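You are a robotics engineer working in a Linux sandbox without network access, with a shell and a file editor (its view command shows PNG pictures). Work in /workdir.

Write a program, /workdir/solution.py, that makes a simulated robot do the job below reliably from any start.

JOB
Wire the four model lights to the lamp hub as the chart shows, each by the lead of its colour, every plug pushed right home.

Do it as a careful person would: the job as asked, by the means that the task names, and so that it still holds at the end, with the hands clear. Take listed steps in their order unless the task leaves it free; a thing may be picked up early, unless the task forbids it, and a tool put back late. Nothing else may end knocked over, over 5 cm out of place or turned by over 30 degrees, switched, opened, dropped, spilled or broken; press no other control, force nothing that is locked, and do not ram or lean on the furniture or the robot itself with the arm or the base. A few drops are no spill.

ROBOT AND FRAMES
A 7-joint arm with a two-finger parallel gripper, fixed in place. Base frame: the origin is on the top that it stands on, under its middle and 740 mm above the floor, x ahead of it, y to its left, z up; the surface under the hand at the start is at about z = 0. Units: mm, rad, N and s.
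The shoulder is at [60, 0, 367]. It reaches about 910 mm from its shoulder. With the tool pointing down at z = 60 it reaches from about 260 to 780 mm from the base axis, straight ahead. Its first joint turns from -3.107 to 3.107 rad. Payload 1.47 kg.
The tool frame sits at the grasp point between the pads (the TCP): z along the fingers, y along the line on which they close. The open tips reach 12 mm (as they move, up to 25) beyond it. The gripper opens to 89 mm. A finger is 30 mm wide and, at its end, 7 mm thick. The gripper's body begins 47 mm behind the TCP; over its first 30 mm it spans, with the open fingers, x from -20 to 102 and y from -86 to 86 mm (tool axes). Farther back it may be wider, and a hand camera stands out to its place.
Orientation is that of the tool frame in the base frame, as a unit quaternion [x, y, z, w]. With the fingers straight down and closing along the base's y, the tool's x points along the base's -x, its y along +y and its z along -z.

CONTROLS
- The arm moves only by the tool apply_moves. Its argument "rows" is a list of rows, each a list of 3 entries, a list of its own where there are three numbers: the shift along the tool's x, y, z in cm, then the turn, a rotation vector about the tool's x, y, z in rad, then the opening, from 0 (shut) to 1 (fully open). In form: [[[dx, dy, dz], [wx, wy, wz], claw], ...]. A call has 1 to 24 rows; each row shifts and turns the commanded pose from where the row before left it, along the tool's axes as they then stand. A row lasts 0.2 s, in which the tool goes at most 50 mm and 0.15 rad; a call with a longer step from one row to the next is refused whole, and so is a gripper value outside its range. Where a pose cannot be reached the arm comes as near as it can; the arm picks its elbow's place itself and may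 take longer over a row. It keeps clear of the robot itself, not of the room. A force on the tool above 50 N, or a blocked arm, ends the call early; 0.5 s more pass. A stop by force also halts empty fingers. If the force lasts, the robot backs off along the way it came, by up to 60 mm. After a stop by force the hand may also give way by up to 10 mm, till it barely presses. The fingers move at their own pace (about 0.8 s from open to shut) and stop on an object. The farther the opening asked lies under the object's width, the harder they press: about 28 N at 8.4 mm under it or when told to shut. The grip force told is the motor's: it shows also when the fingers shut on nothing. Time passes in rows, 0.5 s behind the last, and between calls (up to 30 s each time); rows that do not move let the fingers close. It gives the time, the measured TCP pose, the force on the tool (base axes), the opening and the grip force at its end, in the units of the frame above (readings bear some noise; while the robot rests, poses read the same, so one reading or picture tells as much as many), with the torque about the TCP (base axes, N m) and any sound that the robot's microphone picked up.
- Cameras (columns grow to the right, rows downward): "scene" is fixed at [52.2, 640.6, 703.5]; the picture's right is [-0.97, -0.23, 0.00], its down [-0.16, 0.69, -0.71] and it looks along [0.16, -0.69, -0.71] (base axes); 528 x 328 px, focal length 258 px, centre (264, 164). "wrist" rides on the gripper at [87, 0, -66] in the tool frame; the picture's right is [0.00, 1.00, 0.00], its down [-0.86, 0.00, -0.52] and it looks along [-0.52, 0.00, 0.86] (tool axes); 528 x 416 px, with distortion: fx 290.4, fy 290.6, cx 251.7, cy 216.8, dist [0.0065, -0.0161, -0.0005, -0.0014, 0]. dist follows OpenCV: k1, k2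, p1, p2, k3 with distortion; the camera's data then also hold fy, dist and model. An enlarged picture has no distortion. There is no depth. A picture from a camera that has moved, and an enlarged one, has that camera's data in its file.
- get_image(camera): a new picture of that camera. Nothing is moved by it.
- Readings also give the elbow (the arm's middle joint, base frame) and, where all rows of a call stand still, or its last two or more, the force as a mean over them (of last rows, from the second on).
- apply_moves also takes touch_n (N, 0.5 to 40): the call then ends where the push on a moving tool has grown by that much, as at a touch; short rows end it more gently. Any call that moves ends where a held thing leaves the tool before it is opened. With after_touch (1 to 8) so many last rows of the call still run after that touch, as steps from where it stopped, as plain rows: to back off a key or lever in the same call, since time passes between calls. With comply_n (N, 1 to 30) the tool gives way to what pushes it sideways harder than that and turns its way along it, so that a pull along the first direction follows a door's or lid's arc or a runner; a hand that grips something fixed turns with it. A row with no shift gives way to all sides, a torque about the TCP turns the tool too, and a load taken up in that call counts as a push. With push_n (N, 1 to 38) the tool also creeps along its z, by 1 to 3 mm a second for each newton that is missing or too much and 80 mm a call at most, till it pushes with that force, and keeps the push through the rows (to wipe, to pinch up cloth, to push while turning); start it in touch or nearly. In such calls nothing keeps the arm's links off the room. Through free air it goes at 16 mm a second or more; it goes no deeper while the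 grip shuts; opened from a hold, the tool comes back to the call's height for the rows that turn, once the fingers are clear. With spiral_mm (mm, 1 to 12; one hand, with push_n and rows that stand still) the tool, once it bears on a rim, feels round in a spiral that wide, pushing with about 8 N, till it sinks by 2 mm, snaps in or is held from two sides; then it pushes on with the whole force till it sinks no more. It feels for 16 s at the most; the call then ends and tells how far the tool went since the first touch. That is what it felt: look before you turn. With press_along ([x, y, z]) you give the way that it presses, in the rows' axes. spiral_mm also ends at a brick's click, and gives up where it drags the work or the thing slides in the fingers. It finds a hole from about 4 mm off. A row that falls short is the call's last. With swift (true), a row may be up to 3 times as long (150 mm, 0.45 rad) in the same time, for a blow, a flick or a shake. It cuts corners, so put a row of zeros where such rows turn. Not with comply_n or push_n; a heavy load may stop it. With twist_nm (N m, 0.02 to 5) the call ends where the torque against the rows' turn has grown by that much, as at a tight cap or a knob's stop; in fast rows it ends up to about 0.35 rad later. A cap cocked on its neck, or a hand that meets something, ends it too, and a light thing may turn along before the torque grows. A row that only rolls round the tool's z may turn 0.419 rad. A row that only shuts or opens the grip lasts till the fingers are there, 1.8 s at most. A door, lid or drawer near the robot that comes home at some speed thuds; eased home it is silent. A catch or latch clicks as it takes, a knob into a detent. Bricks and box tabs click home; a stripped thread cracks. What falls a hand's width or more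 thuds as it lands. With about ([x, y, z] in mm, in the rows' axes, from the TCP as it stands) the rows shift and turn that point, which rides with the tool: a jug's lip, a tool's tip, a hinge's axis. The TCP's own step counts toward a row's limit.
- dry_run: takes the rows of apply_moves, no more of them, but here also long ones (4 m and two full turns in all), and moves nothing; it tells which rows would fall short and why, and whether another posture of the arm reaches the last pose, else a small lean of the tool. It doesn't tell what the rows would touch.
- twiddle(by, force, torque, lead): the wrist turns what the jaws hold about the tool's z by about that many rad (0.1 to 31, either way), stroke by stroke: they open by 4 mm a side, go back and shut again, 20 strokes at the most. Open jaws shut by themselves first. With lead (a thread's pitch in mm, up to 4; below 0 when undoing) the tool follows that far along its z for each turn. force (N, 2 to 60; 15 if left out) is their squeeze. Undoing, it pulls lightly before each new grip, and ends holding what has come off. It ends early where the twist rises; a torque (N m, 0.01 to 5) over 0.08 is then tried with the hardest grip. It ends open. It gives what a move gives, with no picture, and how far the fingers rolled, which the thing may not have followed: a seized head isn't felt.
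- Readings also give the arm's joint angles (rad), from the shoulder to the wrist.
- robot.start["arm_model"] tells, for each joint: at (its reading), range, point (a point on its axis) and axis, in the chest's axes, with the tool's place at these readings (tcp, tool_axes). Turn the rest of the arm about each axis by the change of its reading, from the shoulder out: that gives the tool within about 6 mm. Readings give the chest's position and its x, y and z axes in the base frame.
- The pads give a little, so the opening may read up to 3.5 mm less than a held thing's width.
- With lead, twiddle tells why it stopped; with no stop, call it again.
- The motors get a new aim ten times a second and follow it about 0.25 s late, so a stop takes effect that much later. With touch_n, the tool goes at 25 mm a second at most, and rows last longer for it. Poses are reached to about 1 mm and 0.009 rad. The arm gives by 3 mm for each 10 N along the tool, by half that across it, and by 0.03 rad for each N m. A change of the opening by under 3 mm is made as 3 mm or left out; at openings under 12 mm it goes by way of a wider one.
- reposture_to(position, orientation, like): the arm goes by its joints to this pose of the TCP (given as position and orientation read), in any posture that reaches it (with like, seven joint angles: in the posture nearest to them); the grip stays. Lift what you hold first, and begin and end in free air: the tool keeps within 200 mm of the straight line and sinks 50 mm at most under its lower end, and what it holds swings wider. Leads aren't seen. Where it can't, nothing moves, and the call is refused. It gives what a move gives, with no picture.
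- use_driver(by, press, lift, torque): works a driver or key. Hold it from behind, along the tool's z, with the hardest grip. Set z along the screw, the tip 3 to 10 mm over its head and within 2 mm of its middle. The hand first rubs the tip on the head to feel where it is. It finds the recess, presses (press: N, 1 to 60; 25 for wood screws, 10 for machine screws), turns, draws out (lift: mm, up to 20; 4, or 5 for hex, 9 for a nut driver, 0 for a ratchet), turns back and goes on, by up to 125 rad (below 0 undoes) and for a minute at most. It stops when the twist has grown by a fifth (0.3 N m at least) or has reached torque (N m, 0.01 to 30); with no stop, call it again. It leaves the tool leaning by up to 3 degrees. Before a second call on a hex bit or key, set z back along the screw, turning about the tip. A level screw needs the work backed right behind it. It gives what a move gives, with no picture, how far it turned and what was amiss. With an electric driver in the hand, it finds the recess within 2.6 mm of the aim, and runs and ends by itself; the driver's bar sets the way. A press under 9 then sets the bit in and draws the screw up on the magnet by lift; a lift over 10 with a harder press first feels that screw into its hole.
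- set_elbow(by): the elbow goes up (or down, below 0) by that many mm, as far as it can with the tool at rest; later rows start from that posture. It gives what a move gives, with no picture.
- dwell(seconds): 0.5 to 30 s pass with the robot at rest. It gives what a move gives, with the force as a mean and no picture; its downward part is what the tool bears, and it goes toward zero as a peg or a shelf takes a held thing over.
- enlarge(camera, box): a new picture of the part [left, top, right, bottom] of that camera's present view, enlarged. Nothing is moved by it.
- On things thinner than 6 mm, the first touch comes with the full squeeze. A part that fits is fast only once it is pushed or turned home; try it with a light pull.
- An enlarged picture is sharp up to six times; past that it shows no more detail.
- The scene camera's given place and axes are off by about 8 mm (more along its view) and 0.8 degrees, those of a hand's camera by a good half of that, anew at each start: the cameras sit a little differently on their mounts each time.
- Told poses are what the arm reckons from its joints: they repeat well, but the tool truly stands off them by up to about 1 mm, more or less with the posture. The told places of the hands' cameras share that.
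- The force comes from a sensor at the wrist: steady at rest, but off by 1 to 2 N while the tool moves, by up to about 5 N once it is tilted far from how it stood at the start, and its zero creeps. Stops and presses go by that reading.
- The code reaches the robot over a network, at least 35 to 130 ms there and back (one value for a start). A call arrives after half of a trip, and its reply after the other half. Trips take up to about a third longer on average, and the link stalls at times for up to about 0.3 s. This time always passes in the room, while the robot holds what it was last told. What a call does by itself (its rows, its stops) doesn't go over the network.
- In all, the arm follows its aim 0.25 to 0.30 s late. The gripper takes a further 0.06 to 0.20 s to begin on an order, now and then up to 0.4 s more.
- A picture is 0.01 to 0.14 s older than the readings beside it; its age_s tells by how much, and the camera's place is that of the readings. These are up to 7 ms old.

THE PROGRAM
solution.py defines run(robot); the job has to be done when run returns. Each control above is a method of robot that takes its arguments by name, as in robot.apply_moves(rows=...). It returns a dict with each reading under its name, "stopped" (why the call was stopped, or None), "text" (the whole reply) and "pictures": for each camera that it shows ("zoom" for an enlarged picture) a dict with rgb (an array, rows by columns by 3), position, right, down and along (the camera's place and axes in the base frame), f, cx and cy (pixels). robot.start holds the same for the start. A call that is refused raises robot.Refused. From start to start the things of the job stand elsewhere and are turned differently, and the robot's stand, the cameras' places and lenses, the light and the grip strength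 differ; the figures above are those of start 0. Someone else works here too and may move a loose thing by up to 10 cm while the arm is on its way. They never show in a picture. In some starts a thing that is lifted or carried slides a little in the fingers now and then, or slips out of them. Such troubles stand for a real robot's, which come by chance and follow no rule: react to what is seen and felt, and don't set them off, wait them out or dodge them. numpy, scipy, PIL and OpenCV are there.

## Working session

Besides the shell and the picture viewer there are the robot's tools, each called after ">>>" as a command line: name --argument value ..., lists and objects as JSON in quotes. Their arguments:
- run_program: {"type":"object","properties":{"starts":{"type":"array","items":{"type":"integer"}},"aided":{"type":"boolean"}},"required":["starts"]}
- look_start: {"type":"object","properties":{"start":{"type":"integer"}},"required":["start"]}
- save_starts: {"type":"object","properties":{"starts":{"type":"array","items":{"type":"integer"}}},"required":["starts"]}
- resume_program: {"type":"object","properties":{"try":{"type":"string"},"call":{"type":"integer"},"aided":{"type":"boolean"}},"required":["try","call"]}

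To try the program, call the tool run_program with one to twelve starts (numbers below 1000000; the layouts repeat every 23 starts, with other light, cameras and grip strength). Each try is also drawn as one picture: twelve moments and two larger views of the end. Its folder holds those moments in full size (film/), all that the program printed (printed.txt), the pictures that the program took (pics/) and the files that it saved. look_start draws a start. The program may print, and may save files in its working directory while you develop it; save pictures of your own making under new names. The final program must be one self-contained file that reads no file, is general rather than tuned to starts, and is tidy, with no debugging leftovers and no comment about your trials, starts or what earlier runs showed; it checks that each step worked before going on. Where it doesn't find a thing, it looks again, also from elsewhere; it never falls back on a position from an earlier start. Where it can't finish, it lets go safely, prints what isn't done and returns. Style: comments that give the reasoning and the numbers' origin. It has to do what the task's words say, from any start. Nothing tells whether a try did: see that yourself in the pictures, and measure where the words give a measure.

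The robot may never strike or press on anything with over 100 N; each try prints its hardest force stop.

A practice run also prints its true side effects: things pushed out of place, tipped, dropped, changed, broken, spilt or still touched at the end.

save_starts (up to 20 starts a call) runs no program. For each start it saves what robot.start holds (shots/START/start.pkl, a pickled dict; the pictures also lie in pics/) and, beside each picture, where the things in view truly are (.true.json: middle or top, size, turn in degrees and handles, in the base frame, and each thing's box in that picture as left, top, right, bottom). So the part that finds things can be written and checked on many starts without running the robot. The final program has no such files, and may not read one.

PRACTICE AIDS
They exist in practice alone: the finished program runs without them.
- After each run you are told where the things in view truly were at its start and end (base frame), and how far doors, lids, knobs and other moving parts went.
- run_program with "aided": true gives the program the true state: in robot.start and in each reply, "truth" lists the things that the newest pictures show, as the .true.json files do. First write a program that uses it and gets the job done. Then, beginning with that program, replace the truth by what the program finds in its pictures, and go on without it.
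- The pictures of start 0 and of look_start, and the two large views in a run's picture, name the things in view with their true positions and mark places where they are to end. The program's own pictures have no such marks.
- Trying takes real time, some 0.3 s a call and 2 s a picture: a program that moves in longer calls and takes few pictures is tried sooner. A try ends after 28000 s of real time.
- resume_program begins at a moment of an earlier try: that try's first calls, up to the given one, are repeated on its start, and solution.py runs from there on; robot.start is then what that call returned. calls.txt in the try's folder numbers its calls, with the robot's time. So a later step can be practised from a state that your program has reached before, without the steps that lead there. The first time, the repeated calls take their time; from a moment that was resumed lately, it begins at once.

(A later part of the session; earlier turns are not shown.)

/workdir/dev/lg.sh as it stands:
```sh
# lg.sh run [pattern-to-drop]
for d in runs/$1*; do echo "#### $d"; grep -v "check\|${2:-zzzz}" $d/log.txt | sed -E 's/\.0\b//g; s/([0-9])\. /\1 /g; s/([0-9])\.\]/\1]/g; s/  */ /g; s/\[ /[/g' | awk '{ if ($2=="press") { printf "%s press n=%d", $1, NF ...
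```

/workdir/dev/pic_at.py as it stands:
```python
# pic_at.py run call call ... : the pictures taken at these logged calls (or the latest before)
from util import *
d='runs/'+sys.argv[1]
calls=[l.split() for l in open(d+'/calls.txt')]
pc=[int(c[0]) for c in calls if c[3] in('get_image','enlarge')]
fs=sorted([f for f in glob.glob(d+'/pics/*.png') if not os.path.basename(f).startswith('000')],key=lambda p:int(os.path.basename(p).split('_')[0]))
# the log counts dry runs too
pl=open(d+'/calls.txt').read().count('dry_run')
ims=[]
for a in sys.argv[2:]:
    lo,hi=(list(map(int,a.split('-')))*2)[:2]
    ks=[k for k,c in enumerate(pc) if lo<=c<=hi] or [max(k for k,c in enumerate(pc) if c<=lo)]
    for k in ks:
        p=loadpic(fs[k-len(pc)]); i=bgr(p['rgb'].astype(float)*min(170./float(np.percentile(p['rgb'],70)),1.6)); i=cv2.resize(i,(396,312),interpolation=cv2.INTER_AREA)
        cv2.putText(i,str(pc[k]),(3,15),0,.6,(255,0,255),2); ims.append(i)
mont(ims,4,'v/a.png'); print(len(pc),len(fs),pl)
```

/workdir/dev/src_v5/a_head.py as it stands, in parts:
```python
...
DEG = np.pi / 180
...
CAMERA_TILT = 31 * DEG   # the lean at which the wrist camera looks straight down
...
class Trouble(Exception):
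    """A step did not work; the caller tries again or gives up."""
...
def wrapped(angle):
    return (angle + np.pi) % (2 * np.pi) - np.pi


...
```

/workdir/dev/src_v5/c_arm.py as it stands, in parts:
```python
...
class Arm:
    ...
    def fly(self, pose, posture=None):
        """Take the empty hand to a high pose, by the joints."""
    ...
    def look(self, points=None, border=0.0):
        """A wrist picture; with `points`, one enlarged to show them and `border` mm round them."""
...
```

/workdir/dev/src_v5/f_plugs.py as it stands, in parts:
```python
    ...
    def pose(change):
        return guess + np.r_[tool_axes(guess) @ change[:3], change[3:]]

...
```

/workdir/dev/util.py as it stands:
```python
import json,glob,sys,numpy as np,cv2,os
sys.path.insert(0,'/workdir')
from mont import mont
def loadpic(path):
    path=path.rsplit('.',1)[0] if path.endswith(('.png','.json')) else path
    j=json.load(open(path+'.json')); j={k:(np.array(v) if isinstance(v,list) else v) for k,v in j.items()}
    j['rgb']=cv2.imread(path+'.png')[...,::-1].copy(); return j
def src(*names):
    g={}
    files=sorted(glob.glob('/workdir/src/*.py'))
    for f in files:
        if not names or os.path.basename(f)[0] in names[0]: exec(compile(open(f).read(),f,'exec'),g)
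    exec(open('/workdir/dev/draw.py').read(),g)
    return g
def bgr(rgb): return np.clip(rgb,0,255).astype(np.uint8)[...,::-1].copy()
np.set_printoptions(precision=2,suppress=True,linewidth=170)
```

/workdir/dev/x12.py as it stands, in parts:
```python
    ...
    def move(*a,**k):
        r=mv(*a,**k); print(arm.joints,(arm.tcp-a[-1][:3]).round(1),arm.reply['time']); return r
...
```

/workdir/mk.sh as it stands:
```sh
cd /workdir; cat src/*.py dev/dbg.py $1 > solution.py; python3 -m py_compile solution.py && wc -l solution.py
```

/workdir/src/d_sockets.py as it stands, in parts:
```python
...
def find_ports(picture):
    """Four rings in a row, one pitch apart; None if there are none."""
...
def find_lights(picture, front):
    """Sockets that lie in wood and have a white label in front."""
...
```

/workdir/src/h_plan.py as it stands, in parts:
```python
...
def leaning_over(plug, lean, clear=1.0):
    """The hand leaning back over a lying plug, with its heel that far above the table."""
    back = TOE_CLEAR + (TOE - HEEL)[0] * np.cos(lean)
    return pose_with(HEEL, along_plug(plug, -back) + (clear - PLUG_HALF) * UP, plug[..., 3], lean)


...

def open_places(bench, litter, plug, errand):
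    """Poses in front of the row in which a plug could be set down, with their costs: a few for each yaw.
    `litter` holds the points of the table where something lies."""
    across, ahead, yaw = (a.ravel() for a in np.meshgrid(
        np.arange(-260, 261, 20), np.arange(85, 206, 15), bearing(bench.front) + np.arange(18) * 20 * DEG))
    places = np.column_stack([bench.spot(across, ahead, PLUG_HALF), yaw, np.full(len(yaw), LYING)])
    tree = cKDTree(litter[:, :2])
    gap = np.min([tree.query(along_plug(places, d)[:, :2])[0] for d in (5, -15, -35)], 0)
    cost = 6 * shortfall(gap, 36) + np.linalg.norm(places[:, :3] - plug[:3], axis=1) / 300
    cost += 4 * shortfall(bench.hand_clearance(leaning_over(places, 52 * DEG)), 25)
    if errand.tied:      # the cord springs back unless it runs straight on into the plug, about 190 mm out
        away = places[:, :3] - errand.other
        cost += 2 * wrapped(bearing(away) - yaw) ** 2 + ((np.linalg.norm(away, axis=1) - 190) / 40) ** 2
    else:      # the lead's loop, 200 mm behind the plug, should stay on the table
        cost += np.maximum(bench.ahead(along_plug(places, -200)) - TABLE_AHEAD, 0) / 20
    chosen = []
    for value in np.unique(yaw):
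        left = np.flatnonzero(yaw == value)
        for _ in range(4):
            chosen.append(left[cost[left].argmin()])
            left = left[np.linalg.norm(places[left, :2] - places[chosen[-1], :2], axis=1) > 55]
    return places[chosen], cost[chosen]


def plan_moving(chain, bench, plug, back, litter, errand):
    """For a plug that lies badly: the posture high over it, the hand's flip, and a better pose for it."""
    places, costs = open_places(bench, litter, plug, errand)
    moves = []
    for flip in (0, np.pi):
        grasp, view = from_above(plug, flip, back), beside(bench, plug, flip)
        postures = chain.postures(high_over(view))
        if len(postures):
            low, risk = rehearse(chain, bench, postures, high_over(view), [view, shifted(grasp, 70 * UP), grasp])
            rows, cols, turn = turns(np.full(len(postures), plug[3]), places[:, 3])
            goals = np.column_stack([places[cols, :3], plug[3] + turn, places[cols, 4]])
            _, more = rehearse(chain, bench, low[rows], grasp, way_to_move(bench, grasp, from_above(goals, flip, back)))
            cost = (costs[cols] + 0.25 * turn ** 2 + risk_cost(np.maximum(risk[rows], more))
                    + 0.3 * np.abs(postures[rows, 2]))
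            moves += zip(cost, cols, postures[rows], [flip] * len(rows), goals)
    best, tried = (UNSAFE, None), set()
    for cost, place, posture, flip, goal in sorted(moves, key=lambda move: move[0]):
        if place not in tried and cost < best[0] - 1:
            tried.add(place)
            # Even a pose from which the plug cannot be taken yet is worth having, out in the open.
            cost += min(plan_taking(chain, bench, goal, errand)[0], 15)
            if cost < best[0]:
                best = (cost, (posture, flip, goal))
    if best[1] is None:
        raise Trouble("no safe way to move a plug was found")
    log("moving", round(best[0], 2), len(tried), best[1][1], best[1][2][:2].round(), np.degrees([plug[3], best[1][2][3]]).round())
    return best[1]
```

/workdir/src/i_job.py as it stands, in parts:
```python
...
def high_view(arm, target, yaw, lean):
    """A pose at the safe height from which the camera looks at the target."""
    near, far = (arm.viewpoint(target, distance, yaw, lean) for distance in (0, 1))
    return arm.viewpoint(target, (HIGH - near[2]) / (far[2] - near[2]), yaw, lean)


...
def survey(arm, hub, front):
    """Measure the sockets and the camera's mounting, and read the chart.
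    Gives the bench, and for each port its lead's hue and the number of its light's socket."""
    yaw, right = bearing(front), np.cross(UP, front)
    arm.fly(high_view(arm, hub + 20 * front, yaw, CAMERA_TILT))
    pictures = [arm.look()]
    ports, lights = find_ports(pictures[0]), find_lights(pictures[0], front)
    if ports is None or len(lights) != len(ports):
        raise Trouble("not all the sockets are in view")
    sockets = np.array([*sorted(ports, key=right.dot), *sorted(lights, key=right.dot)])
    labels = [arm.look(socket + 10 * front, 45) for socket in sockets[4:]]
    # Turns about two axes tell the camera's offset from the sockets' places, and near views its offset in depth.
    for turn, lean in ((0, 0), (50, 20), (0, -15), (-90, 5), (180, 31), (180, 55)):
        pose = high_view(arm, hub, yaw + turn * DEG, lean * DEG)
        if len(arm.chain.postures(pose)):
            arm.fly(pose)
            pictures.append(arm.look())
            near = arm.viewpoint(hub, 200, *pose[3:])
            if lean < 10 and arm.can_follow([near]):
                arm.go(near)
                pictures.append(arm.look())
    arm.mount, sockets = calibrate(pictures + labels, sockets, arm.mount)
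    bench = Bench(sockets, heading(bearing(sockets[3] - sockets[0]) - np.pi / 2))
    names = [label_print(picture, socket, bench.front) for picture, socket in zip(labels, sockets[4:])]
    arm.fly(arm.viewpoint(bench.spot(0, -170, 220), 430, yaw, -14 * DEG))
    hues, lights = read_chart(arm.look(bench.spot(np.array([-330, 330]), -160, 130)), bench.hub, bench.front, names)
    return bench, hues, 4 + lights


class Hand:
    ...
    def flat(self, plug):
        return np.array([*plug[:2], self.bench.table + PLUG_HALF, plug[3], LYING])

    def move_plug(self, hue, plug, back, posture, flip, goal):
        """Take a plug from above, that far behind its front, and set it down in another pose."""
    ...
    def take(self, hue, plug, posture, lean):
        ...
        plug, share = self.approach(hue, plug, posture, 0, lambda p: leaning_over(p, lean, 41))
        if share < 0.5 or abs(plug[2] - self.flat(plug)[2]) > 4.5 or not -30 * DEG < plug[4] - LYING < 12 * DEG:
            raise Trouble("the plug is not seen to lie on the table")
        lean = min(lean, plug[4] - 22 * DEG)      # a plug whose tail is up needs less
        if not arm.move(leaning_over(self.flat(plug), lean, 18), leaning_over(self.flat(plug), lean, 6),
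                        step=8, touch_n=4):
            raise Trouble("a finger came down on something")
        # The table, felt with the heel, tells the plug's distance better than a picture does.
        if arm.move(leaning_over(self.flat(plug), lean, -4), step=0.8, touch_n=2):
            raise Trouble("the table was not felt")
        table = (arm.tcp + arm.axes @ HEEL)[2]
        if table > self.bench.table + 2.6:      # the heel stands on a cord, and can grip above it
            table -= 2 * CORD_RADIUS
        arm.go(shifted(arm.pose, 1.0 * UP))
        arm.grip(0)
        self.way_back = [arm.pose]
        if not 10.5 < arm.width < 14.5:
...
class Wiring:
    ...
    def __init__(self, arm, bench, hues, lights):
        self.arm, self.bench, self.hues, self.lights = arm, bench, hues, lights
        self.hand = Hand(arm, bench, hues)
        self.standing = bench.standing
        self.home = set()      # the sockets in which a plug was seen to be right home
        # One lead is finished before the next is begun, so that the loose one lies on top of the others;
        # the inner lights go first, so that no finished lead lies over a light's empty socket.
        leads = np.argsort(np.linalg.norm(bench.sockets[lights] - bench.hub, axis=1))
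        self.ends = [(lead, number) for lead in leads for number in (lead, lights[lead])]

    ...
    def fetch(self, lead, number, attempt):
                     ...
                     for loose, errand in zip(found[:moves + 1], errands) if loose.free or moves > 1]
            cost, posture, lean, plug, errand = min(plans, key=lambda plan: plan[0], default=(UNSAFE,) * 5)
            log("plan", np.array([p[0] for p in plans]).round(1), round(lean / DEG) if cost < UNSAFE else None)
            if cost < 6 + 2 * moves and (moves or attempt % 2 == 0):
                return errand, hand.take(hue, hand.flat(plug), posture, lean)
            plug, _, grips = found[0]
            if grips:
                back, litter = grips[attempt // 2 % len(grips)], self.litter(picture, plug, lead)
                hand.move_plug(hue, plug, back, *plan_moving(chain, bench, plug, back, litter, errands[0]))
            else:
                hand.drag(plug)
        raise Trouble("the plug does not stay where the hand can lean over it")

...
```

View /workdir/v/a.png

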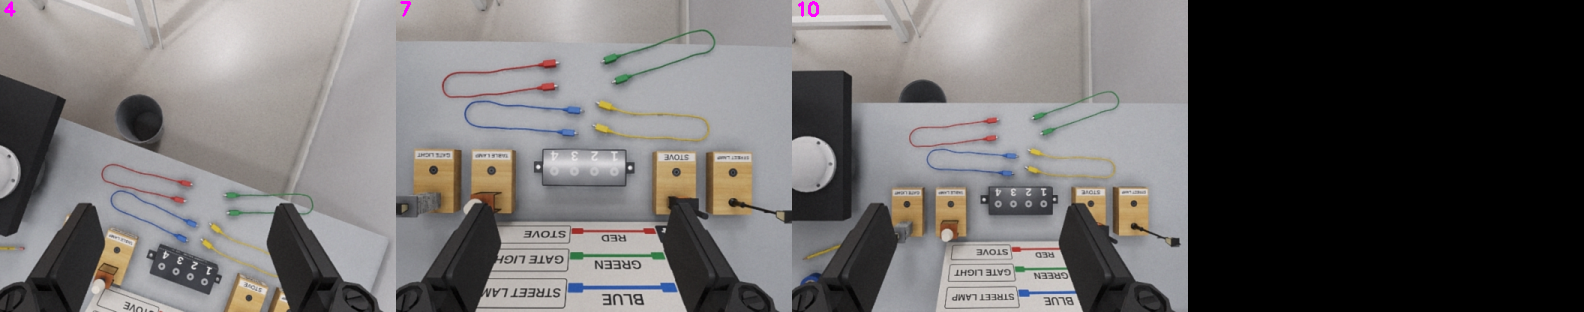

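```bash
cd /workdir && cat runs/0*/log.txt 2>/dev/null | grep TROUBLE | cut -d' ' -f5- | cut -c1-50 | sed -E 's/[0-9.]+/N/g' | sort | uniq -c | sort -rn | head -30; grep -l "slipped\|shifted in\|no longer" runs/0*/log.txt; cat runs/04[24]*/log.txt | grep " held" | awk '{gsub(/[][]/," "); if (($3*$3+$4*$4+$5*$5)>1.5) print}' | head
python3 - <<'E'
p='src/i_job.py'
s=open(p).read()
s=s.replace("arm.move(leaning_over(self.flat(plug), lean, -4), step=0.8, touch_n=2)","arm.move(leaning_over(self.flat(plug), lean, -7), step=0.8, touch_n=2)")
s=s.replace('''    arm.fly(high_view(arm, hub + 20 * front, yaw, CAMERA_TILT))
    pictures = [arm.look()]
    ports, lights = find_ports(pictures[0]), find_lights(pictures[0], front)
    if ports is None or len(lights) != len(ports):
        raise Trouble("not all the sockets are in view")
''','''    for ahead in (20, 110, -40):      # from some places the hub mirrors a lamp
        arm.fly(high_view(arm, hub + ahead * front, yaw, CAMERA_TILT))
        pictures = [arm.look()]
        ports, lights = find_ports(pictures[0]), find_lights(pictures[0], front)
        if ports is not None and len(lights) == len(ports):
            break
    else:
        raise Trouble("not all the sockets are in view")
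''')
s=s.replace('''                hand.move_plug(hue, plug, back, *plan_moving(chain, bench, plug, back, litter, errands[0]))
''','''                posture, flip, goal = plan_moving(chain, bench, plug, back, litter, errands[0], self.goals[number])
                self.goals[number].append(goal)
                hand.move_plug(hue, plug, back, posture, flip, goal)
''')
s=s.replace('''        self.home = set()      # the sockets in which a plug was seen to be right home
''','''        self.home = set()      # the sockets in which a plug was seen to be right home
        self.goals = collections.defaultdict(list)      # for each socket, the poses to which its plug has been moved
''')
open(p,'w').write(s)
p='src/h_plan.py'
s=open(p).read()
s=s.replace('''def open_places(bench, litter, plug, errand):''','''def open_places(bench, litter, plug, errand, earlier):''')
s=s.replace('''    `litter` holds the points of the table where something lies."""''','''    `litter` holds the points of the table where something lies, `earlier` the poses that did not help."""''')
s=s.replace('''    chosen = []
    for value in np.unique(yaw):''','''    for pose in earlier:
        cost += 1.5 * (np.abs(wrapped(yaw - pose[3])) < 10 * DEG) + 1.5 * (np.linalg.norm((places - pose)[:, :2], axis=1) < 60)
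    chosen = []
    for value in np.unique(yaw):''')
s=s.replace("def plan_moving(chain, bench, plug, back, litter, errand):","def plan_moving(chain, bench, plug, back, litter, errand, earlier):")
s=s.replace("open_places(bench, litter, plug, errand)\n","open_places(bench, litter, plug, errand, earlier)\n")
open(p,'w').write(s)
E
sh mk.sh
```

```text
     21 no loose plug of the lead is in view
     18 the fingers have no room beside the plug
     17 no safe way to move a plug was found
     16 a move was stopped in row N: the force on the tool
     15 the plug is not seen between the fingers
     12 no safe way to the socket was found
      9 the fingers have no room at the plug
      9 a finger came down on something
      7 the plug is not seen to lie flat on the table
      6 the plug is not seen to lie on the table
      6 another lead's cord lies on the socket
      5 the plug is badly held
      5 the arm fell short of a pose
      5 a move was stopped in row N: the force on the too
      4 the plug is not clearly seen
      4 a move was stopped in row N: the held thing left t
      4 a change of posture was refused: it found no way t
      3 the plug has shifted in the fingers
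      3 the plug does not lie flat on the table
      3 no safe route was found
      2 the table was not felt
      2 the plug does not stay where the hand can lean ove
      2 the fingers shut to N mm, not on a plug
      2 came down on something
      2 a cord lies on the socket
      1 the plug's cord hangs over the socket
      1 the plug slipped out of the fingers
      1 the plug is no longer where it was
      1 the fingers did not get hold of the plug
      1 fell short of a pose
runs/021_start3/log.txt
runs/022_start26/log.txt
runs/022_start27/log.txt
runs/028_start30/log.txt
runs/031_start38/log.txt
 516  held  -0.4 -0.2  3.   0.95 3.2
 520  held  -0.   0.3  1.2  0.59 4.8
 577  held  -0.  -0.6  1.6  0.63 4.8
 578  held  -0.  -0.3 -1.2  0.83 3.1
 465  held  -0.1 -0.8 -1.3  0.44 3.3
 615  held  -0.   0.3  2.2  0.61 4.9
 393  held  -0.1 -0.9 -0.9  0.56 3.1
1651 solution.py
```

```bash
cd /workdir && grep -B4 -A2 "slipped\|shifted in\|no longer\|held thing left" runs/0*/log.txt | cut -c6-150 | sed 's/log.txt//' | head -70; grep -B3 -A3 "^\[516\] held" runs/04[24]*/log.txt | cut -c1-120 | head -20
```

```text
021_start3/-[541] loose [374. 357.   5.] [78. 87.] 0.91 0.18
021_start3/-[541] plan [] None
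021_start3/-[541] moving 2.59 14 0 [340. 480.] [ 78. 135.]
021_start3/-[548] found [374.2 358.    8.7] [77. 92.] 0.71
021_start3/:[552] TROUBLE 1 4 a move was stopped in row 1: the held thing left the tool; the commanded pose is now the measured one
021_start3/-[563] check 0 1.0
021_start3/-[563] check 6 0.95

021_start3/-[593] loose [372. 362.   4.] [90. 88.] 0.88 0.18
021_start3/-[593] plan [] None
021_start3/-[593] moving 2.48 13 0 [340. 480.] [ 90. 135.]
021_start3/-[600] found [371.2 363.8   8.3] [90. 86.] 0.81
021_start3/:[604] TROUBLE 1 4 a move was stopped in row 3: the held thing left the tool; the commanded pose is now the measured one
021_start3/-[615] check 0 1.0
021_start3/-[615] check 6 1.0

021_start3/-[620] loose [372. 362.   5.] [93. 90.] 0.77 0.19
021_start3/-[620] plan [] None
021_start3/-[620] moving 2.46 13 0 [340. 480.] [ 93. 135.]
021_start3/-[627] found [371.7 363.3   7. ] [92. 87.] 0.72
021_start3/:[632] TROUBLE 1 4 a move was stopped in row 2: the held thing left the tool; the commanded pose is now the measured one
021_start3/-[640] == 1 4
021_start3/-[645] loose [373. 364.   7.] [96. 88.] 0.78 0.19

021_start3/-[727] loose [314. 350.   5.] [195.  88.] 0.79 0.13
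021_start3/-[727] plan [] None
021_start3/-[727] moving 1.91 3 0 [305. 402.] [195. 175.]
021_start3/-[734] found [314.3 351.8  10.7] [196.  73.] 0.79
021_start3/:[739] TROUBLE 1 4 the plug slipped out of the fingers
021_start3/-[748] check 0 1.0
021_start3/-[748] check 6 1.0

022_start26/-[281] == 3 5
022_start26/-[295] loose [291. 280.   6.] [257.  89.] 0.72 False [1.9 2.  2.2 2.4 2.7 3.  3.9]
022_start26/-[295] plan [] None
022_start26/-[295] moving 2.64 1 3.141592653589793 [253. 397.] [257. 175.]
022_start26/:[300] TROUBLE 3 5 the plug is no longer where it was
022_start26/-[304] == 3 5
022_start26/-[324] TROUBLE 3 5 no loose plug of the lead is in view

022_start27/-[427] hold 0.0 12.8 [-0.   0.7  0.1] [ 3.9  0.7 40. ] 38.2 0.9
022_start27/-[428] insert 2.38 [56. 30.  0.]
022_start27/-[440] sight [-1.7 -0.7  0.4] 2 [-0.   0.  -0.1] 0.53
022_start27/-[440] SLID [-0.5  0.1  0. ] 0.7 0.48
022_start27/:[440] TROUBLE 2 7 the plug has shifted in the fingers
022_start27/-[455] == 2 7
022_start27/-[460] loose [477.  84.   4.] [56. 93.] 1.0 True [0.  0.3 0.3 0.8 0.8 2.1 2.2]

022_start28/-[125] covers [[0.0, 0.09, 0.09], [0.0, 0.0, 0.0], [0.0, 0.0, 0.0], [0.0, 0.0, 0.0]]
022_start28/-[138] press 9.4:-0/0 8.6:1/1 7.4:4/2 6.5:6/1 5.2:9/2 4.8:12/2 4.7:14/1 4.4:17/1 4.1:21/1 3.6:23/0 3.1:27/2
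022_start28/-[142] seated [-0.  -0.1  3.1] 1.0 False
022_start28/-[157] press 3.9:0/0 3.7:4/1 3.5:8/1 3.4:10/0 3.1:13/1 3.0:16/2 2.1:18/1 1.9:22/1 1.8:26/1 1.5:30/2 1.5:30/0 1.5:35/2 0.7:40/3
022_start28/:[159] TROUBLE 0 0 a move was stopped in row 2: the held thing left the tool
022_start28/-[163] == 0 6
022_start28/-[168] loose [501.  77.   6.] [130.  90.] 1.0 True [0.  0.3 0.3 0.8 0.8 1.8 2.2]

028_start30/-[389] hold 0.2 13.2 [-0.  -0.  -0.3] [ 3.  -0.  38.7] 37.9 0.75
028_start30/-[390] insert 1.26 [80. 30. -0.]
028_start30/-[402] sight [-4.9 -5.2  0.1] 3 [-0.   0.9 -2.1] 0.64
028_start30/-[402] SLID [-0.1  0.9 -1.9] 0.2 0.65
028_start30/:[402] TROUBLE 2 7 the plug has shifted in the fingers
028_start30/-[417] == 2 7
028_start30/-[422] loose [612. 108.   3.] [52. 88.] 0.96 True [0.  0.3 0.3 0.8 0.8 2.1 2.2]

031_start38/-[340] hold 1.0 13.3 [-0.   0.6 -0.2] [-0.9  0.6 38.6] 29.8 0.96
031_start38/-[341] insert 3.53 [212. 370.  99.]
031_start38/-[352] sight [-0.2 -0.1 -0.2] 3 [-0.  -0.3  2.2] 0.51
031_start38/-[352] SLID [-0.1 -1.  -3.1] 0.1 0.32
031_start38/:[352] TROUBLE 2 2 the plug has shifted in the fingers
031_start38/-[366] == 2 2
runs/042_start48/log.txt-[506] insert 0.74 [135.  70.  -0.]
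runs/042_start48/log.txt-[512] yaw 70.0
runs/042_start48/log.txt-[516] SLID 0.86 [-0.4 -0.3  3. ] 1.5 0.95
runs/042_start48/log.txt:[516] held [-0.4 -0.2  3. ] 0.95 3.2
runs/042_start48/log.txt-[518] held [-0.  -0.3 -0.1] 0.85 3.9
runs/042_start48/log.txt-[520] SLID 0.59 [-0.2  0.4 -0.7] 0.0 0.56
runs/042_start48/log.txt-[520] held [-0.   0.3  1.2] 0.59 4.8
```

>>> run_program --starts '[56,57,58,59,60,61,62,63,64,65,67,72]'

```text
start 56: the program ran to its end; ended at 1454 s after 929 calls; force stops 0; side effects: none; picture: runs/047_start56/film.png
truly, at the start (base frame, mm): blue lead middle [252.0, -16.0, 2.0]; blue plug middle [374.0, 28.0, 7.0], turned 136.0 degrees; blue plug middle [383.0, -20.0, 7.0], turned -127.0 degrees; red lead middle [276.0, 152.0, 2.0]; red plug middle [406.0, 115.0, 7.0], turned -117.0 degrees; red plug middle [378.0, 76.0, 7.0], turned -112.0 degrees; yellow lead middle [569.0, 73.0, 6.0]; yellow plug middle [443.0, 41.0, 7.0], turned -155.0 degrees; yellow plug middle [468.0, -1.0, 7.0], turned 13.0 degrees; green lead middle [635.0, 64.0, 2.0]; green plug middle [512.0, 118.0, 7.0], turned 26.0 degrees; green plug middle [508.0, 69.0, 7.0], turned 133.0 degrees
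truly, at the end (base frame, mm): blue lead middle [621.0, -159.0, 57.0]; blue plug middle [760.0, -106.0, 42.0], turned -80.0 degrees; blue plug middle [480.0, -105.0, 42.0], turned -96.0 degrees; red lead middle [528.0, -160.0, 50.0]; red plug middle [400.0, -105.0, 42.0], turned 136.0 degrees; red plug middle [645.0, -105.0, 42.0], turned -127.0 degrees; yellow lead middle [399.0, -142.0, 53.0]; yellow plug middle [520.0, -106.0, 42.0], turned -145.0 degrees; yellow plug middle [275.0, -105.0, 42.0], turned 81.0 degrees; green lead middle [312.0, -137.0, 66.0]; green plug middle [159.0, -105.0, 43.0], turned 15.0 degrees; green plug middle [440.0, -105.0, 42.0], turned -48.0 degrees; wiring chart middle [459.0, -313.0, 133.0], turned 179.0 degrees
TROUBLE 3 3 another lead's cord lies on the socket
TROUBLE 3 3 the plug is not seen to lie on the table
TROUBLE 3 5 no safe way to the socket was found
TROUBLE 2 2 another lead's cord lies on the socket

start 57: the program ran to its end; ended at 895 s after 597 calls; force stops 0; side effects: none; picture: runs/047_start57/film.png
truly, at the start (base frame, mm): blue lead middle [255.0, -17.0, 2.0]; blue plug middle [377.0, 26.0, 7.0], turned 136.0 degrees; blue plug middle [386.0, -22.0, 7.0], turned -125.0 degrees; red lead middle [376.0, 180.0, -8.0]; red plug middle [497.0, 123.0, 7.0], turned -168.0 degrees; red plug middle [463.0, 89.0, 7.0], turned -156.0 degrees; yellow lead middle [626.0, -25.0, 2.0]; yellow plug middle [499.0, 21.0, 7.0], turned 174.0 degrees; yellow plug middle [498.0, -27.0, 7.0], turned -4.0 degrees; green lead middle [753.0, 62.0, 2.0]; green plug middle [627.0, 111.0, 7.0], turned 89.0 degrees; green plug middle [626.0, 62.0, 7.0], turned 107.0 degrees
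truly, at the end (base frame, mm): blue lead middle [668.0, -151.0, 79.0]; blue plug middle [810.0, -105.0, 42.0], turned -56.0 degrees; blue plug middle [530.0, -105.0, 42.0], turned -90.0 degrees; red lead middle [558.0, -154.0, 64.0]; red plug middle [695.0, -106.0, 42.0], turned -114.0 degrees; red plug middle [450.0, -105.0, 42.0], turned 137.0 degrees; yellow lead middle [446.0, -149.0, 54.0]; yellow plug middle [570.0, -105.0, 42.0], turned 154.0 degrees; yellow plug middle [325.0, -105.0, 42.0], turned 100.0 degrees; green lead middle [348.0, -153.0, 64.0]; green plug middle [210.0, -105.0, 42.0], turned 51.0 degrees; green plug middle [490.0, -105.0, 42.0], turned 109.0 degrees; wiring chart middle [515.0, -306.0, 133.0], turned -180.0 degrees

start 58: the program ran to its end; ended at 994 s after 678 calls; force stops 0; side effects: none; picture: runs/047_start58/film.png
truly, at the start (base frame, mm): blue lead middle [419.0, 72.0, 2.0]; blue plug middle [552.0, 92.0, 7.0], turned 159.0 degrees; blue plug middle [543.0, 44.0, 7.0], turned 80.0 degrees; red lead middle [358.0, 166.0, 2.0]; red plug middle [492.0, 181.0, 7.0], turned 4.0 degrees; red plug middle [481.0, 133.0, 7.0], turned -103.0 degrees; yellow lead middle [778.0, 53.0, 2.0]; yellow plug middle [648.0, 88.0, 7.0], turned 174.0 degrees; yellow plug middle [652.0, 40.0, 7.0], turned 23.0 degrees; green lead middle [689.0, 112.0, 3.0]; green plug middle [576.0, 184.0, 7.0], turned 92.0 degrees; green plug middle [565.0, 137.0, 7.0], turned -102.0 degrees
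truly, at the end (base frame, mm): blue lead middle [727.0, -98.0, 61.0]; blue plug middle [860.0, -55.0, 42.0], turned -30.0 degrees; blue plug middle [580.0, -55.0, 42.0], turned -100.0 degrees; red lead middle [611.0, -107.0, 50.0]; red plug middle [745.0, -56.0, 42.0], turned -94.0 degrees; red plug middle [500.0, -55.0, 42.0], turned 145.0 degrees; yellow lead middle [511.0, -59.0, 75.0]; yellow plug middle [375.0, -55.0, 42.0], turned 100.0 degrees; yellow plug middle [620.0, -55.0, 43.0], turned -130.0 degrees; green lead middle [440.0, -62.0, 68.0]; green plug middle [261.0, -55.0, 42.0], turned 160.0 degrees; green plug middle [539.0, -55.0, 44.0], turned -23.0 degrees; wiring chart middle [565.0, -261.0, 133.0], turned 180.0 degrees

start 59: the program ran to its end; ended at 1006 s after 641 calls; force stops 0; side effects: none; picture: runs/047_start59/film.png
truly, at the start (base frame, mm): blue lead middle [355.0, 37.0, 2.0]; blue plug middle [489.0, 21.0, 7.0], turned 144.0 degrees; blue plug middle [468.0, -23.0, 7.0], turned 65.0 degrees; red lead middle [347.0, 114.0, 2.0]; red plug middle [482.0, 122.0, 7.0], turned 1.0 degrees; red plug middle [469.0, 75.0, 7.0], turned -106.0 degrees; yellow lead middle [785.0, -7.0, 2.0]; yellow plug middle [654.0, 27.0, 7.0], turned 175.0 degrees; yellow plug middle [658.0, -22.0, 7.0], turned 23.0 degrees; green lead middle [703.0, 82.0, 2.0]; green plug middle [571.0, 108.0, 7.0], turned 99.0 degrees; green plug middle [578.0, 60.0, 7.0], turned 117.0 degrees; wiring chart middle [574.0, -311.0, 133.0], turned 178.0 degrees
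truly, at the end (base frame, mm): blue lead middle [724.0, -154.0, 71.0]; blue plug middle [860.0, -105.0, 42.0], turned -40.0 degrees; blue plug middle [580.0, -105.0, 42.0], turned -100.0 degrees; red lead middle [612.0, -163.0, 57.0]; red plug middle [745.0, -105.0, 42.0], turned -90.0 degrees; red plug middle [500.0, -105.0, 42.0], turned 140.0 degrees; yellow lead middle [507.0, -155.0, 58.0]; yellow plug middle [375.0, -106.0, 42.0], turned 24.0 degrees; yellow plug middle [620.0, -105.0, 42.0], turned -141.0 degrees; green lead middle [420.0, -142.0, 75.0]; green plug middle [260.0, -105.0, 42.0], turned 70.0 degrees; green plug middle [540.0, -105.0, 42.0], turned -37.0 degrees; wiring chart middle [574.0, -311.0, 133.0], turned 178.0 degrees

start 60: the program ran to its end; ended at 1085 s after 649 calls; force stops 0; side effects: none; picture: runs/047_start60/film.png
truly, at the start (base frame, mm): blue lead middle [287.0, -5.0, 2.0]; blue plug middle [418.0, 24.0, 7.0], turned 163.0 degrees; blue plug middle [413.0, -24.0, 7.0], turned 85.0 degrees; red lead middle [297.0, 108.0, 2.0]; red plug middle [431.0, 112.0, 7.0], turned 0.0 degrees; red plug middle [417.0, 65.0, 7.0], turned -108.0 degrees; yellow lead middle [642.0, 30.0, 2.0]; yellow plug middle [507.0, 37.0, 7.0], turned -174.0 degrees; yellow plug middle [521.0, -9.0, 7.0], turned 35.0 degrees; green lead middle [748.0, 151.0, 2.0]; green plug middle [617.0, 116.0, 7.0], turned 124.0 degrees; green plug middle [645.0, 76.0, 7.0], turned 111.0 degrees
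truly, at the end (base frame, mm): blue lead middle [672.0, -155.0, 68.0]; blue plug middle [810.0, -105.0, 42.0], turned -57.0 degrees; blue plug middle [530.0, -105.0, 42.0], turned -94.0 degrees; red lead middle [560.0, -159.0, 54.0]; red plug middle [695.0, -106.0, 42.0], turned -104.0 degrees; red plug middle [450.0, -105.0, 42.0], turned 141.0 degrees; yellow lead middle [459.0, -158.0, 54.0]; yellow plug middle [325.0, -105.0, 42.0], turned 117.0 degrees; yellow plug middle [570.0, -105.0, 42.0], turned -140.0 degrees; green lead middle [367.0, -130.0, 75.0]; green plug middle [210.0, -105.0, 42.0], turned 44.0 degrees; green plug middle [490.0, -105.0, 42.0], turned -40.0 degrees; wiring chart middle [510.0, -319.0, 133.0], turned 180.0 degrees
TROUBLE 2 2 no safe way to the socket was found

start 61: the program ran to its end; ended at 904 s after 592 calls; force stops 0; side effects: none; picture: runs/047_start61/film.png
truly, at the start (base frame, mm): blue lead middle [247.0, 12.0, 2.0]; blue plug middle [375.0, -28.0, 7.0], turned -27.0 degrees; blue plug middle [346.0, -67.0, 7.0], turned -16.0 degrees; red lead middle [332.0, -56.0, 4.0]; red plug middle [454.0, -6.0, 7.0], turned 8.0 degrees; red plug middle [459.0, -54.0, 7.0], turned 22.0 degrees; yellow lead middle [675.0, -41.0, 2.0]; yellow plug middle [540.0, -33.0, 7.0], turned -174.0 degrees; yellow plug middle [553.0, -80.0, 7.0], turned 34.0 degrees; green lead middle [542.0, 129.0, -7.0]; green plug middle [417.0, 80.0, 7.0], turned 153.0 degrees; green plug middle [449.0, 44.0, 7.0], turned 142.0 degrees; wiring chart middle [460.0, -369.0, 133.0], turned 180.0 degrees
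truly, at the end (base frame, mm): blue lead middle [605.0, -190.0, 73.0]; blue plug middle [760.0, -155.0, 42.0], turned -84.0 degrees; blue plug middle [480.0, -155.0, 42.0], turned -90.0 degrees; red lead middle [522.0, -192.0, 78.0]; red plug middle [645.0, -155.0, 42.0], turned -110.0 degrees; red plug middle [400.0, -155.0, 42.0], turned 136.0 degrees; yellow lead middle [404.0, -212.0, 51.0]; yellow plug middle [275.0, -155.0, 42.0], turned 81.0 degrees; yellow plug middle [520.0, -155.0, 42.0], turned -140.0 degrees; green lead middle [292.0, -129.0, 43.0]; green plug middle [160.0, -155.0, 42.0], turned 20.0 degrees; green plug middle [440.0, -155.0, 42.0], turned -36.0 degrees; wiring chart middle [460.0, -369.0, 133.0], turned 180.0 degrees

start 62: the program ran to its end; ended at 1059 s after 649 calls; force stops 0; side effects: none; picture: runs/047_start62/film.png
truly, at the start (base frame, mm): blue lead middle [222.0, 245.0, 2.0]; blue plug middle [314.0, 344.0, 7.0], turned -162.0 degrees; blue plug middle [337.0, 301.0, 7.0], turned 119.0 degrees; red lead middle [231.0, 355.0, 2.0]; red plug middle [284.0, 479.0, 7.0], turned 65.0 degrees; red plug middle [320.0, 446.0, 7.0], turned -43.0 degrees; yellow lead middle [550.0, 533.0, 2.0]; yellow plug middle [439.0, 465.0, 7.0], turned -102.0 degrees; yellow plug middle [472.0, 428.0, 7.0], turned 56.0 degrees; green lead middle [441.0, 622.0, 2.0]; green plug middle [334.0, 540.0, 7.0], turned 148.0 degrees; green plug middle [375.0, 514.0, 7.0], turned 165.0 degrees; wiring chart middle [620.0, 189.0, 133.0], turned -135.0 degrees
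truly, at the end (base frame, mm): blue lead middle [615.0, 409.0, 68.0]; blue plug middle [683.0, 535.0, 42.0], turned 15.0 degrees; blue plug middle [484.0, 336.0, 42.0], turned -45.0 degrees; red lead middle [542.0, 323.0, 51.0]; red plug middle [601.0, 453.0, 42.0], turned -36.0 degrees; red plug middle [428.0, 280.0, 42.0], turned -175.0 degrees; yellow lead middle [470.0, 255.0, 56.0]; yellow plug middle [340.0, 191.0, 42.0], turned 155.0 degrees; yellow plug middle [512.0, 364.0, 42.0], turned -95.0 degrees; green lead middle [396.0, 200.0, 75.0]; green plug middle [258.0, 109.0, 42.0], turned 125.0 degrees; green plug middle [456.0, 308.0, 42.0], turned 5.0 degrees; wiring chart middle [620.0, 189.0, 133.0], turned -135.0 degrees

start 63: the program ran to its end; ended at 1027 s after 611 calls; force stops 0; side effects: none; picture: runs/047_start63/film.png
truly, at the start (base frame, mm): blue lead middle [284.0, 21.0, 2.0]; blue plug middle [418.0, 32.0, 7.0], turned 155.0 degrees; blue plug middle [405.0, -15.0, 7.0], turned 77.0 degrees; red lead middle [180.0, 147.0, 2.0]; red plug middle [313.0, 124.0, 7.0], turned -93.0 degrees; red plug middle [289.0, 81.0, 7.0], turned -106.0 degrees; yellow lead middle [661.0, -5.0, 2.0]; yellow plug middle [527.0, 13.0, 7.0], turned -178.0 degrees; yellow plug middle [537.0, -35.0, 7.0], turned 30.0 degrees; green lead middle [536.0, 127.0, 2.0]; green plug middle [401.0, 124.0, 7.0], turned 111.0 degrees; green plug middle [418.0, 79.0, 7.0], turned 129.0 degrees; wiring chart middle [460.0, -319.0, 133.0], turned 180.0 degrees
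truly, at the end (base frame, mm): blue lead middle [622.0, -84.0, 56.0]; blue plug middle [760.0, -105.0, 42.0], turned -80.0 degrees; blue plug middle [480.0, -105.0, 42.0], turned 40.0 degrees; red lead middle [517.0, -150.0, 50.0]; red plug middle [645.0, -105.0, 42.0], turned 0.0 degrees; red plug middle [400.0, -105.0, 42.0], turned 141.0 degrees; yellow lead middle [416.0, -160.0, 44.0]; yellow plug middle [520.0, -105.0, 42.0], turned -140.0 degrees; yellow plug middle [275.0, -105.0, 42.0], turned 80.0 degrees; green lead middle [294.0, -152.0, 64.0]; green plug middle [160.0, -105.0, 42.0], turned 27.0 degrees; green plug middle [440.0, -105.0, 42.0], turned 90.0 degrees; wiring chart middle [460.0, -319.0, 133.0], turned 180.0 degrees

start 64: the program ran to its end; ended at 1434 s after 889 calls; force stops 0; side effects: none; picture: runs/047_start64/film.png
truly, at the start (base frame, mm): blue lead middle [322.0, -40.0, 15.0]; blue plug middle [429.0, 30.0, 7.0], turned -40.0 degrees; blue plug middle [447.0, -16.0, 7.0], turned 18.0 degrees; red lead middle [236.0, 56.0, 2.0]; red plug middle [354.0, 122.0, 7.0], turned 27.0 degrees; red plug middle [362.0, 74.0, 7.0], turned -80.0 degrees; yellow lead middle [690.0, -4.0, 2.0]; yellow plug middle [556.0, 14.0, 7.0], turned -179.0 degrees; yellow plug middle [566.0, -33.0, 7.0], turned 30.0 degrees; green lead middle [719.0, 118.0, 2.0]; green plug middle [584.0, 120.0, 7.0], turned 109.0 degrees; green plug middle [599.0, 74.0, 7.0], turned 127.0 degrees; wiring chart middle [397.0, -306.0, 133.0], turned -179.0 degrees
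truly, at the end (base frame, mm): blue lead middle [590.0, -117.0, 85.0]; blue plug middle [760.0, -105.0, 42.0], turned -76.0 degrees; blue plug middle [480.0, -105.0, 42.0], turned -94.0 degrees; red lead middle [516.0, -157.0, 74.0]; red plug middle [645.0, -105.0, 42.0], turned -1.0 degrees; red plug middle [400.0, -105.0, 42.0], turned 144.0 degrees; yellow lead middle [384.0, -110.0, 87.0]; yellow plug middle [520.0, -105.0, 42.0], turned -136.0 degrees; yellow plug middle [275.0, -105.0, 42.0], turned 56.0 degrees; green lead middle [310.0, -142.0, 97.0]; green plug middle [160.0, -105.0, 42.0], turned 30.0 degrees; green plug middle [440.0, -105.0, 42.0], turned -45.0 degrees; wiring chart middle [397.0, -306.0, 133.0], turned -179.0 degrees
TROUBLE 0 6 another lead's cord lies on the socket
TROUBLE 0 6 the plug is not seen to lie on the table
TROUBLE 0 6 the plug is not seen to lie on the table
TROUBLE 0 6 the fingers shut to 16.9 mm, not on a plug
TROUBLE 0 6 the plug is not seen to lie on the table

start 65: the program ran to its end; ended at 1017 s after 634 calls; force stops 0; side effects: none; picture: runs/047_start65/film.png
truly, at the start (base frame, mm): blue lead middle [255.0, 274.0, 2.0]; blue plug middle [340.0, 378.0, 7.0], turned -159.0 degrees; blue plug middle [365.0, 336.0, 7.0], turned 122.0 degrees; red lead middle [164.0, 309.0, 2.0]; red plug middle [231.0, 426.0, 7.0], turned 58.0 degrees; red plug middle [263.0, 390.0, 7.0], turned -49.0 degrees; yellow lead middle [511.0, 501.0, 2.0]; yellow plug middle [392.0, 436.0, 7.0], turned -142.0 degrees; yellow plug middle [428.0, 403.0, 7.0], turned 66.0 degrees; green lead middle [458.0, 615.0, 2.0]; green plug middle [348.0, 537.0, 7.0], turned 146.0 degrees; green plug middle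 [388.0, 509.0, 7.0], turned 163.0 degrees; wiring chart middle [595.0, 160.0, 133.0], turned -136.0 degrees
truly, at the end (base frame, mm): blue lead middle [602.0, 399.0, 73.0]; blue plug middle [682.0, 534.0, 42.0], turned 9.0 degrees; blue plug middle [484.0, 336.0, 42.0], turned 99.0 degrees; red lead middle [547.0, 322.0, 51.0]; red plug middle [601.0, 452.0, 42.0], turned -35.0 degrees; red plug middle [428.0, 279.0, 42.0], turned -164.0 degrees; yellow lead middle [461.0, 252.0, 58.0]; yellow plug middle [340.0, 191.0, 42.0], turned 155.0 degrees; yellow plug middle [512.0, 364.0, 42.0], turned -159.0 degrees; green lead middle [373.0, 229.0, 53.0]; green plug middle [258.0, 109.0, 42.0], turned 115.0 degrees; green plug middle [456.0, 307.0, 42.0], turned 135.0 degrees; wiring chart middle [595.0, 160.0, 133.0], turned -136.0 degrees
TROUBLE 1 1 no safe way to the socket was found

start 67: the program ran to its end; ended at 1081 s after 640 calls; force stops 0; side effects: none; picture: runs/047_start67/film.png
truly, at the start (base frame, mm): blue lead middle [254.0, 29.0, 2.0]; blue plug middle [371.0, 83.0, 7.0], turned 144.0 degrees; blue plug middle [384.0, 36.0, 7.0], turned -112.0 degrees; red lead middle [389.0, 134.0, 2.0]; red plug middle [524.0, 134.0, 7.0], turned -2.0 degrees; red plug middle [508.0, 88.0, 7.0], turned -109.0 degrees; yellow lead middle [754.0, 59.0, 2.0]; yellow plug middle [622.0, 83.0, 7.0], turned 179.0 degrees; yellow plug middle [629.0, 35.0, 7.0], turned 27.0 degrees; green lead middle [720.0, 137.0, 2.0]; green plug middle [587.0, 160.0, 7.0], turned 100.0 degrees; green plug middle [595.0, 112.0, 7.0], turned 118.0 degrees; wiring chart middle [482.0, -257.0, 133.0], turned 179.0 degrees
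truly, at the end (base frame, mm): blue lead middle [651.0, -89.0, 78.0]; blue plug middle [810.0, -55.0, 42.0], turned -56.0 degrees; blue plug middle [530.0, -55.0, 42.0], turned 40.0 degrees; red lead middle [560.0, -107.0, 59.0]; red plug middle [695.0, -55.0, 42.0], turned -110.0 degrees; red plug middle [450.0, -55.0, 42.0], turned 140.0 degrees; yellow lead middle [456.0, -110.0, 65.0]; yellow plug middle [325.0, -55.0, 42.0], turned 100.0 degrees; yellow plug middle [570.0, -55.0, 42.0], turned -141.0 degrees; green lead middle [366.0, -51.0, 59.0]; green plug middle [210.0, -55.0, 42.0], turned 61.0 degrees; green plug middle [490.0, -55.0, 42.0], turned 90.0 degrees; wiring chart middle [482.0, -257.0, 133.0], turned 179.0 degrees

start 72: the program ran to its end; ended at 1350 s after 829 calls; force stops 0; side effects: none; picture: runs/047_start72/film.png
truly, at the start (base frame, mm): blue lead middle [246.0, 294.0, 4.0]; blue plug middle [338.0, 390.0, 7.0], turned 27.0 degrees; blue plug middle [357.0, 345.0, 7.0], turned 68.0 degrees; red lead middle [209.0, 197.0, 2.0]; red plug middle [254.0, 324.0, 7.0], turned 68.0 degrees; red plug middle [292.0, 293.0, 7.0], turned 55.0 degrees; yellow lead middle [501.0, 519.0, 2.0]; yellow plug middle [397.0, 433.0, 7.0], turned 15.0 degrees; yellow plug middle [439.0, 408.0, 7.0], turned 76.0 degrees; green lead middle [519.0, 574.0, 4.0]; green plug middle [388.0, 552.0, 7.0], turned 148.0 degrees; green plug middle [408.0, 508.0, 7.0], turned -169.0 degrees; wiring chart middle [621.0, 171.0, 133.0], turned -135.0 degrees
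truly, at the end (base frame, mm): blue lead middle [634.0, 409.0, 59.0]; blue plug middle [484.0, 336.0, 42.0], turned 55.0 degrees; blue plug middle [682.0, 534.0, 42.0], turned 108.0 degrees; red lead middle [523.0, 331.0, 74.0]; red plug middle [428.0, 279.0, 42.0], turned -172.0 degrees; red plug middle [600.0, 453.0, 43.0], turned -32.0 degrees; yellow lead middle [468.0, 255.0, 48.0]; yellow plug middle [339.0, 191.0, 42.0], turned 155.0 degrees; yellow plug middle [513.0, 364.0, 42.0], turned -126.0 degrees; green lead middle [376.0, 186.0, 59.0]; green plug middle [258.0, 110.0, 42.0], turned 112.0 degrees; green plug middle [456.0, 308.0, 42.0], turned 5.0 degrees; wiring chart middle [621.0, 171.0, 133.0], turned -135.0 degrees
TROUBLE 3 5 a move was stopped in row 2: the force on the tool changed by as much as was a
TROUBLE 3 5 no loose plug of the lead is in view
TROUBLE 1 4 no safe way to the socket was found
```

```bash
cd /workdir && for s in 56 58 72; do echo "## $s"; grep "==\|press\|seated\|covers\|sight" runs/047_start$s/log.txt | sed -E 's/\.0\b//g; s/  +/ /g' | awk '{ if ($2=="press") { printf "%s press n=%d", $1, NF-2; for(i=(NF>9?NF-6:3);i<=NF;i++) printf " %s",$i; print "" } else print }' | cut -c1-150 > /tmp/l$s; done; grep -A8 "== 2 7" /tmp/l56 | head -12; echo; grep -A7 "== 0 0\|== 2 2" /tmp/l58 | head -24; echo; grep -A7 "== 3 5" /tmp/l72 | tail -12
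```

```text
## 56
## 58
## 72
[669] == 2 7
[706] sight [ 0.6 -1.5 0.5] 3
[711] press n=3 10.2:0/0 9.8:9/1 9.7:16/1
[717] press n=3 9.8:0/0 9.3:9/1 9.2:16/2
[724] press n=4 10.1:0/0 9.2:4/0 9.1:13/1 9.2:20/2
[731] press n=4 9:0/0 8.7:8/1 8.6:13/1 8.6:20/1
[744] press n=10 6.3:11/2 5.3:16/3 4.8:22/3 3.9:26/2 2.4:19/2 0.5:20/2S 0.2:27/3
[748] seated [ 0.1 -0.3 1.2] 0.71 True
[751] == 1 1

[44] == 0 0
[127] sight [-0.3 -0.1 0.1] 3
[139] press n=10 6.4:6/0 5.8:8/1 4.6:11/3 4.4:12/1 2.6:11/0 0.7:12/1S 0.7:16/3
[143] seated [ 0.2 -0.1 0.9] 1 True
[146] == 0 6
[227] sight [-0.3 -0.7 0.1] 3
[233] press n=4 10:0/0 10:7/2 9.9:12/2 9.9:18/2
[240] press n=4 9.3:0/0 9.1:7/2 9.1:13/2 9.1:19/3
--
[405] == 2 2
[442] sight [-0.5 -0.5 -0. ] 3
[456] press n=12 6.2:14/2 6.3:16/1 5.6:20/1 3.8:19/1 2.9:22/1 2.5:25/1S 2.6:26/1
[460] seated [-0. -0.1 0. ] 0.92 True
[463] == 2 7
[500] sight [-0.6 -0.8 0.2] 3
[510] press n=8 8.2:2/0 6.8:5/0 5.4:9/1 4.4:12/2 2:11/1S 1.1:15/1 0.9:23/1
[514] seated [ 0.1 -0. 0.5] 0.8 True

[285] == 3 5
[382] == 3 5
[404] == 3 5
[474] sight [-0.5 0.7 -0.1] 3
[493] press n=17 4.3:17/2 3.8:21/3 3.1:21/0 2.8:24/1 1:23/1 -0.4:23/0S -0.6:26/2
[497] seated [0.2 0.3 0.2] 0.89 True
[500] == 2 2
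[567] sight [ 0.6 -0.4 0.2] 3
[567] covers [[0, 0.47, 0], [0, 0, 0], [0, 0, 0], [0, 0, 0]]
[579] press n=10 6.4:5/1 5.5:9/3 5.2:10/0 3.7:13/2 1.4:10/2S 0.4:13/2 0.4:16/3
```

```bash
cd /workdir && sh dev/lg.sh 047_start58 "sight\|held\|old\|rim\|SLID\|loose\|found" 260 | sed -n '/== 2 2/,$p' | cut -c1-110; python3 dev/pic_at.py 047_start58 143 460 468 520 669-678
```

```text
[405] == 2 2
[416] plan [3.4] 52
[429] insert 2.6 [127 -30 82]
[434] yaw -30
[456] press n=12 3.8:19/1 2.9:22/1 2.5:25/1S 2.6:26/1
[460] seated [-0 -0.1 0 ] 0.92 True
[463] == 2 7
[473] plan [0.1] 60
[486] insert 0.13 [90 70 -0]
[492] yaw 70
[510] press n=8 4.4:12/2 2:11/1S 1.1:15/1 0.9:23/1
[514] seated [0.1 -0 0.5] 0.8 True
[517] == 1 1
[522] port [0.14 0 0 0 ]
[522] brush 75 -40 90
[535] plan [5] 52
[548] insert 3.64 [-2 80 95]
[553] yaw 80
[573] press n=10 3.3:13/2 1.9:13/0 0.8:13/0S 0.4:17/1
[577] seated [-0 0 0.8] 0.99 True
[580] == 1 4
[590] plan [2.6] 60
[603] insert 2.54 [13 150 180]
[609] yaw 150
[637] press n=18 4:21/2 3.5:22/1 1.2:20/2S 1.2:25/4
[641] seated [-0.1 -0.1 1.5] 1 True
[659] press n=16 0:24/7 -0.5:20/6 -0.5:27/10 -0.9:18/13
[663] seated [-0 -0 -0.1] 1 True
137 137 11
```

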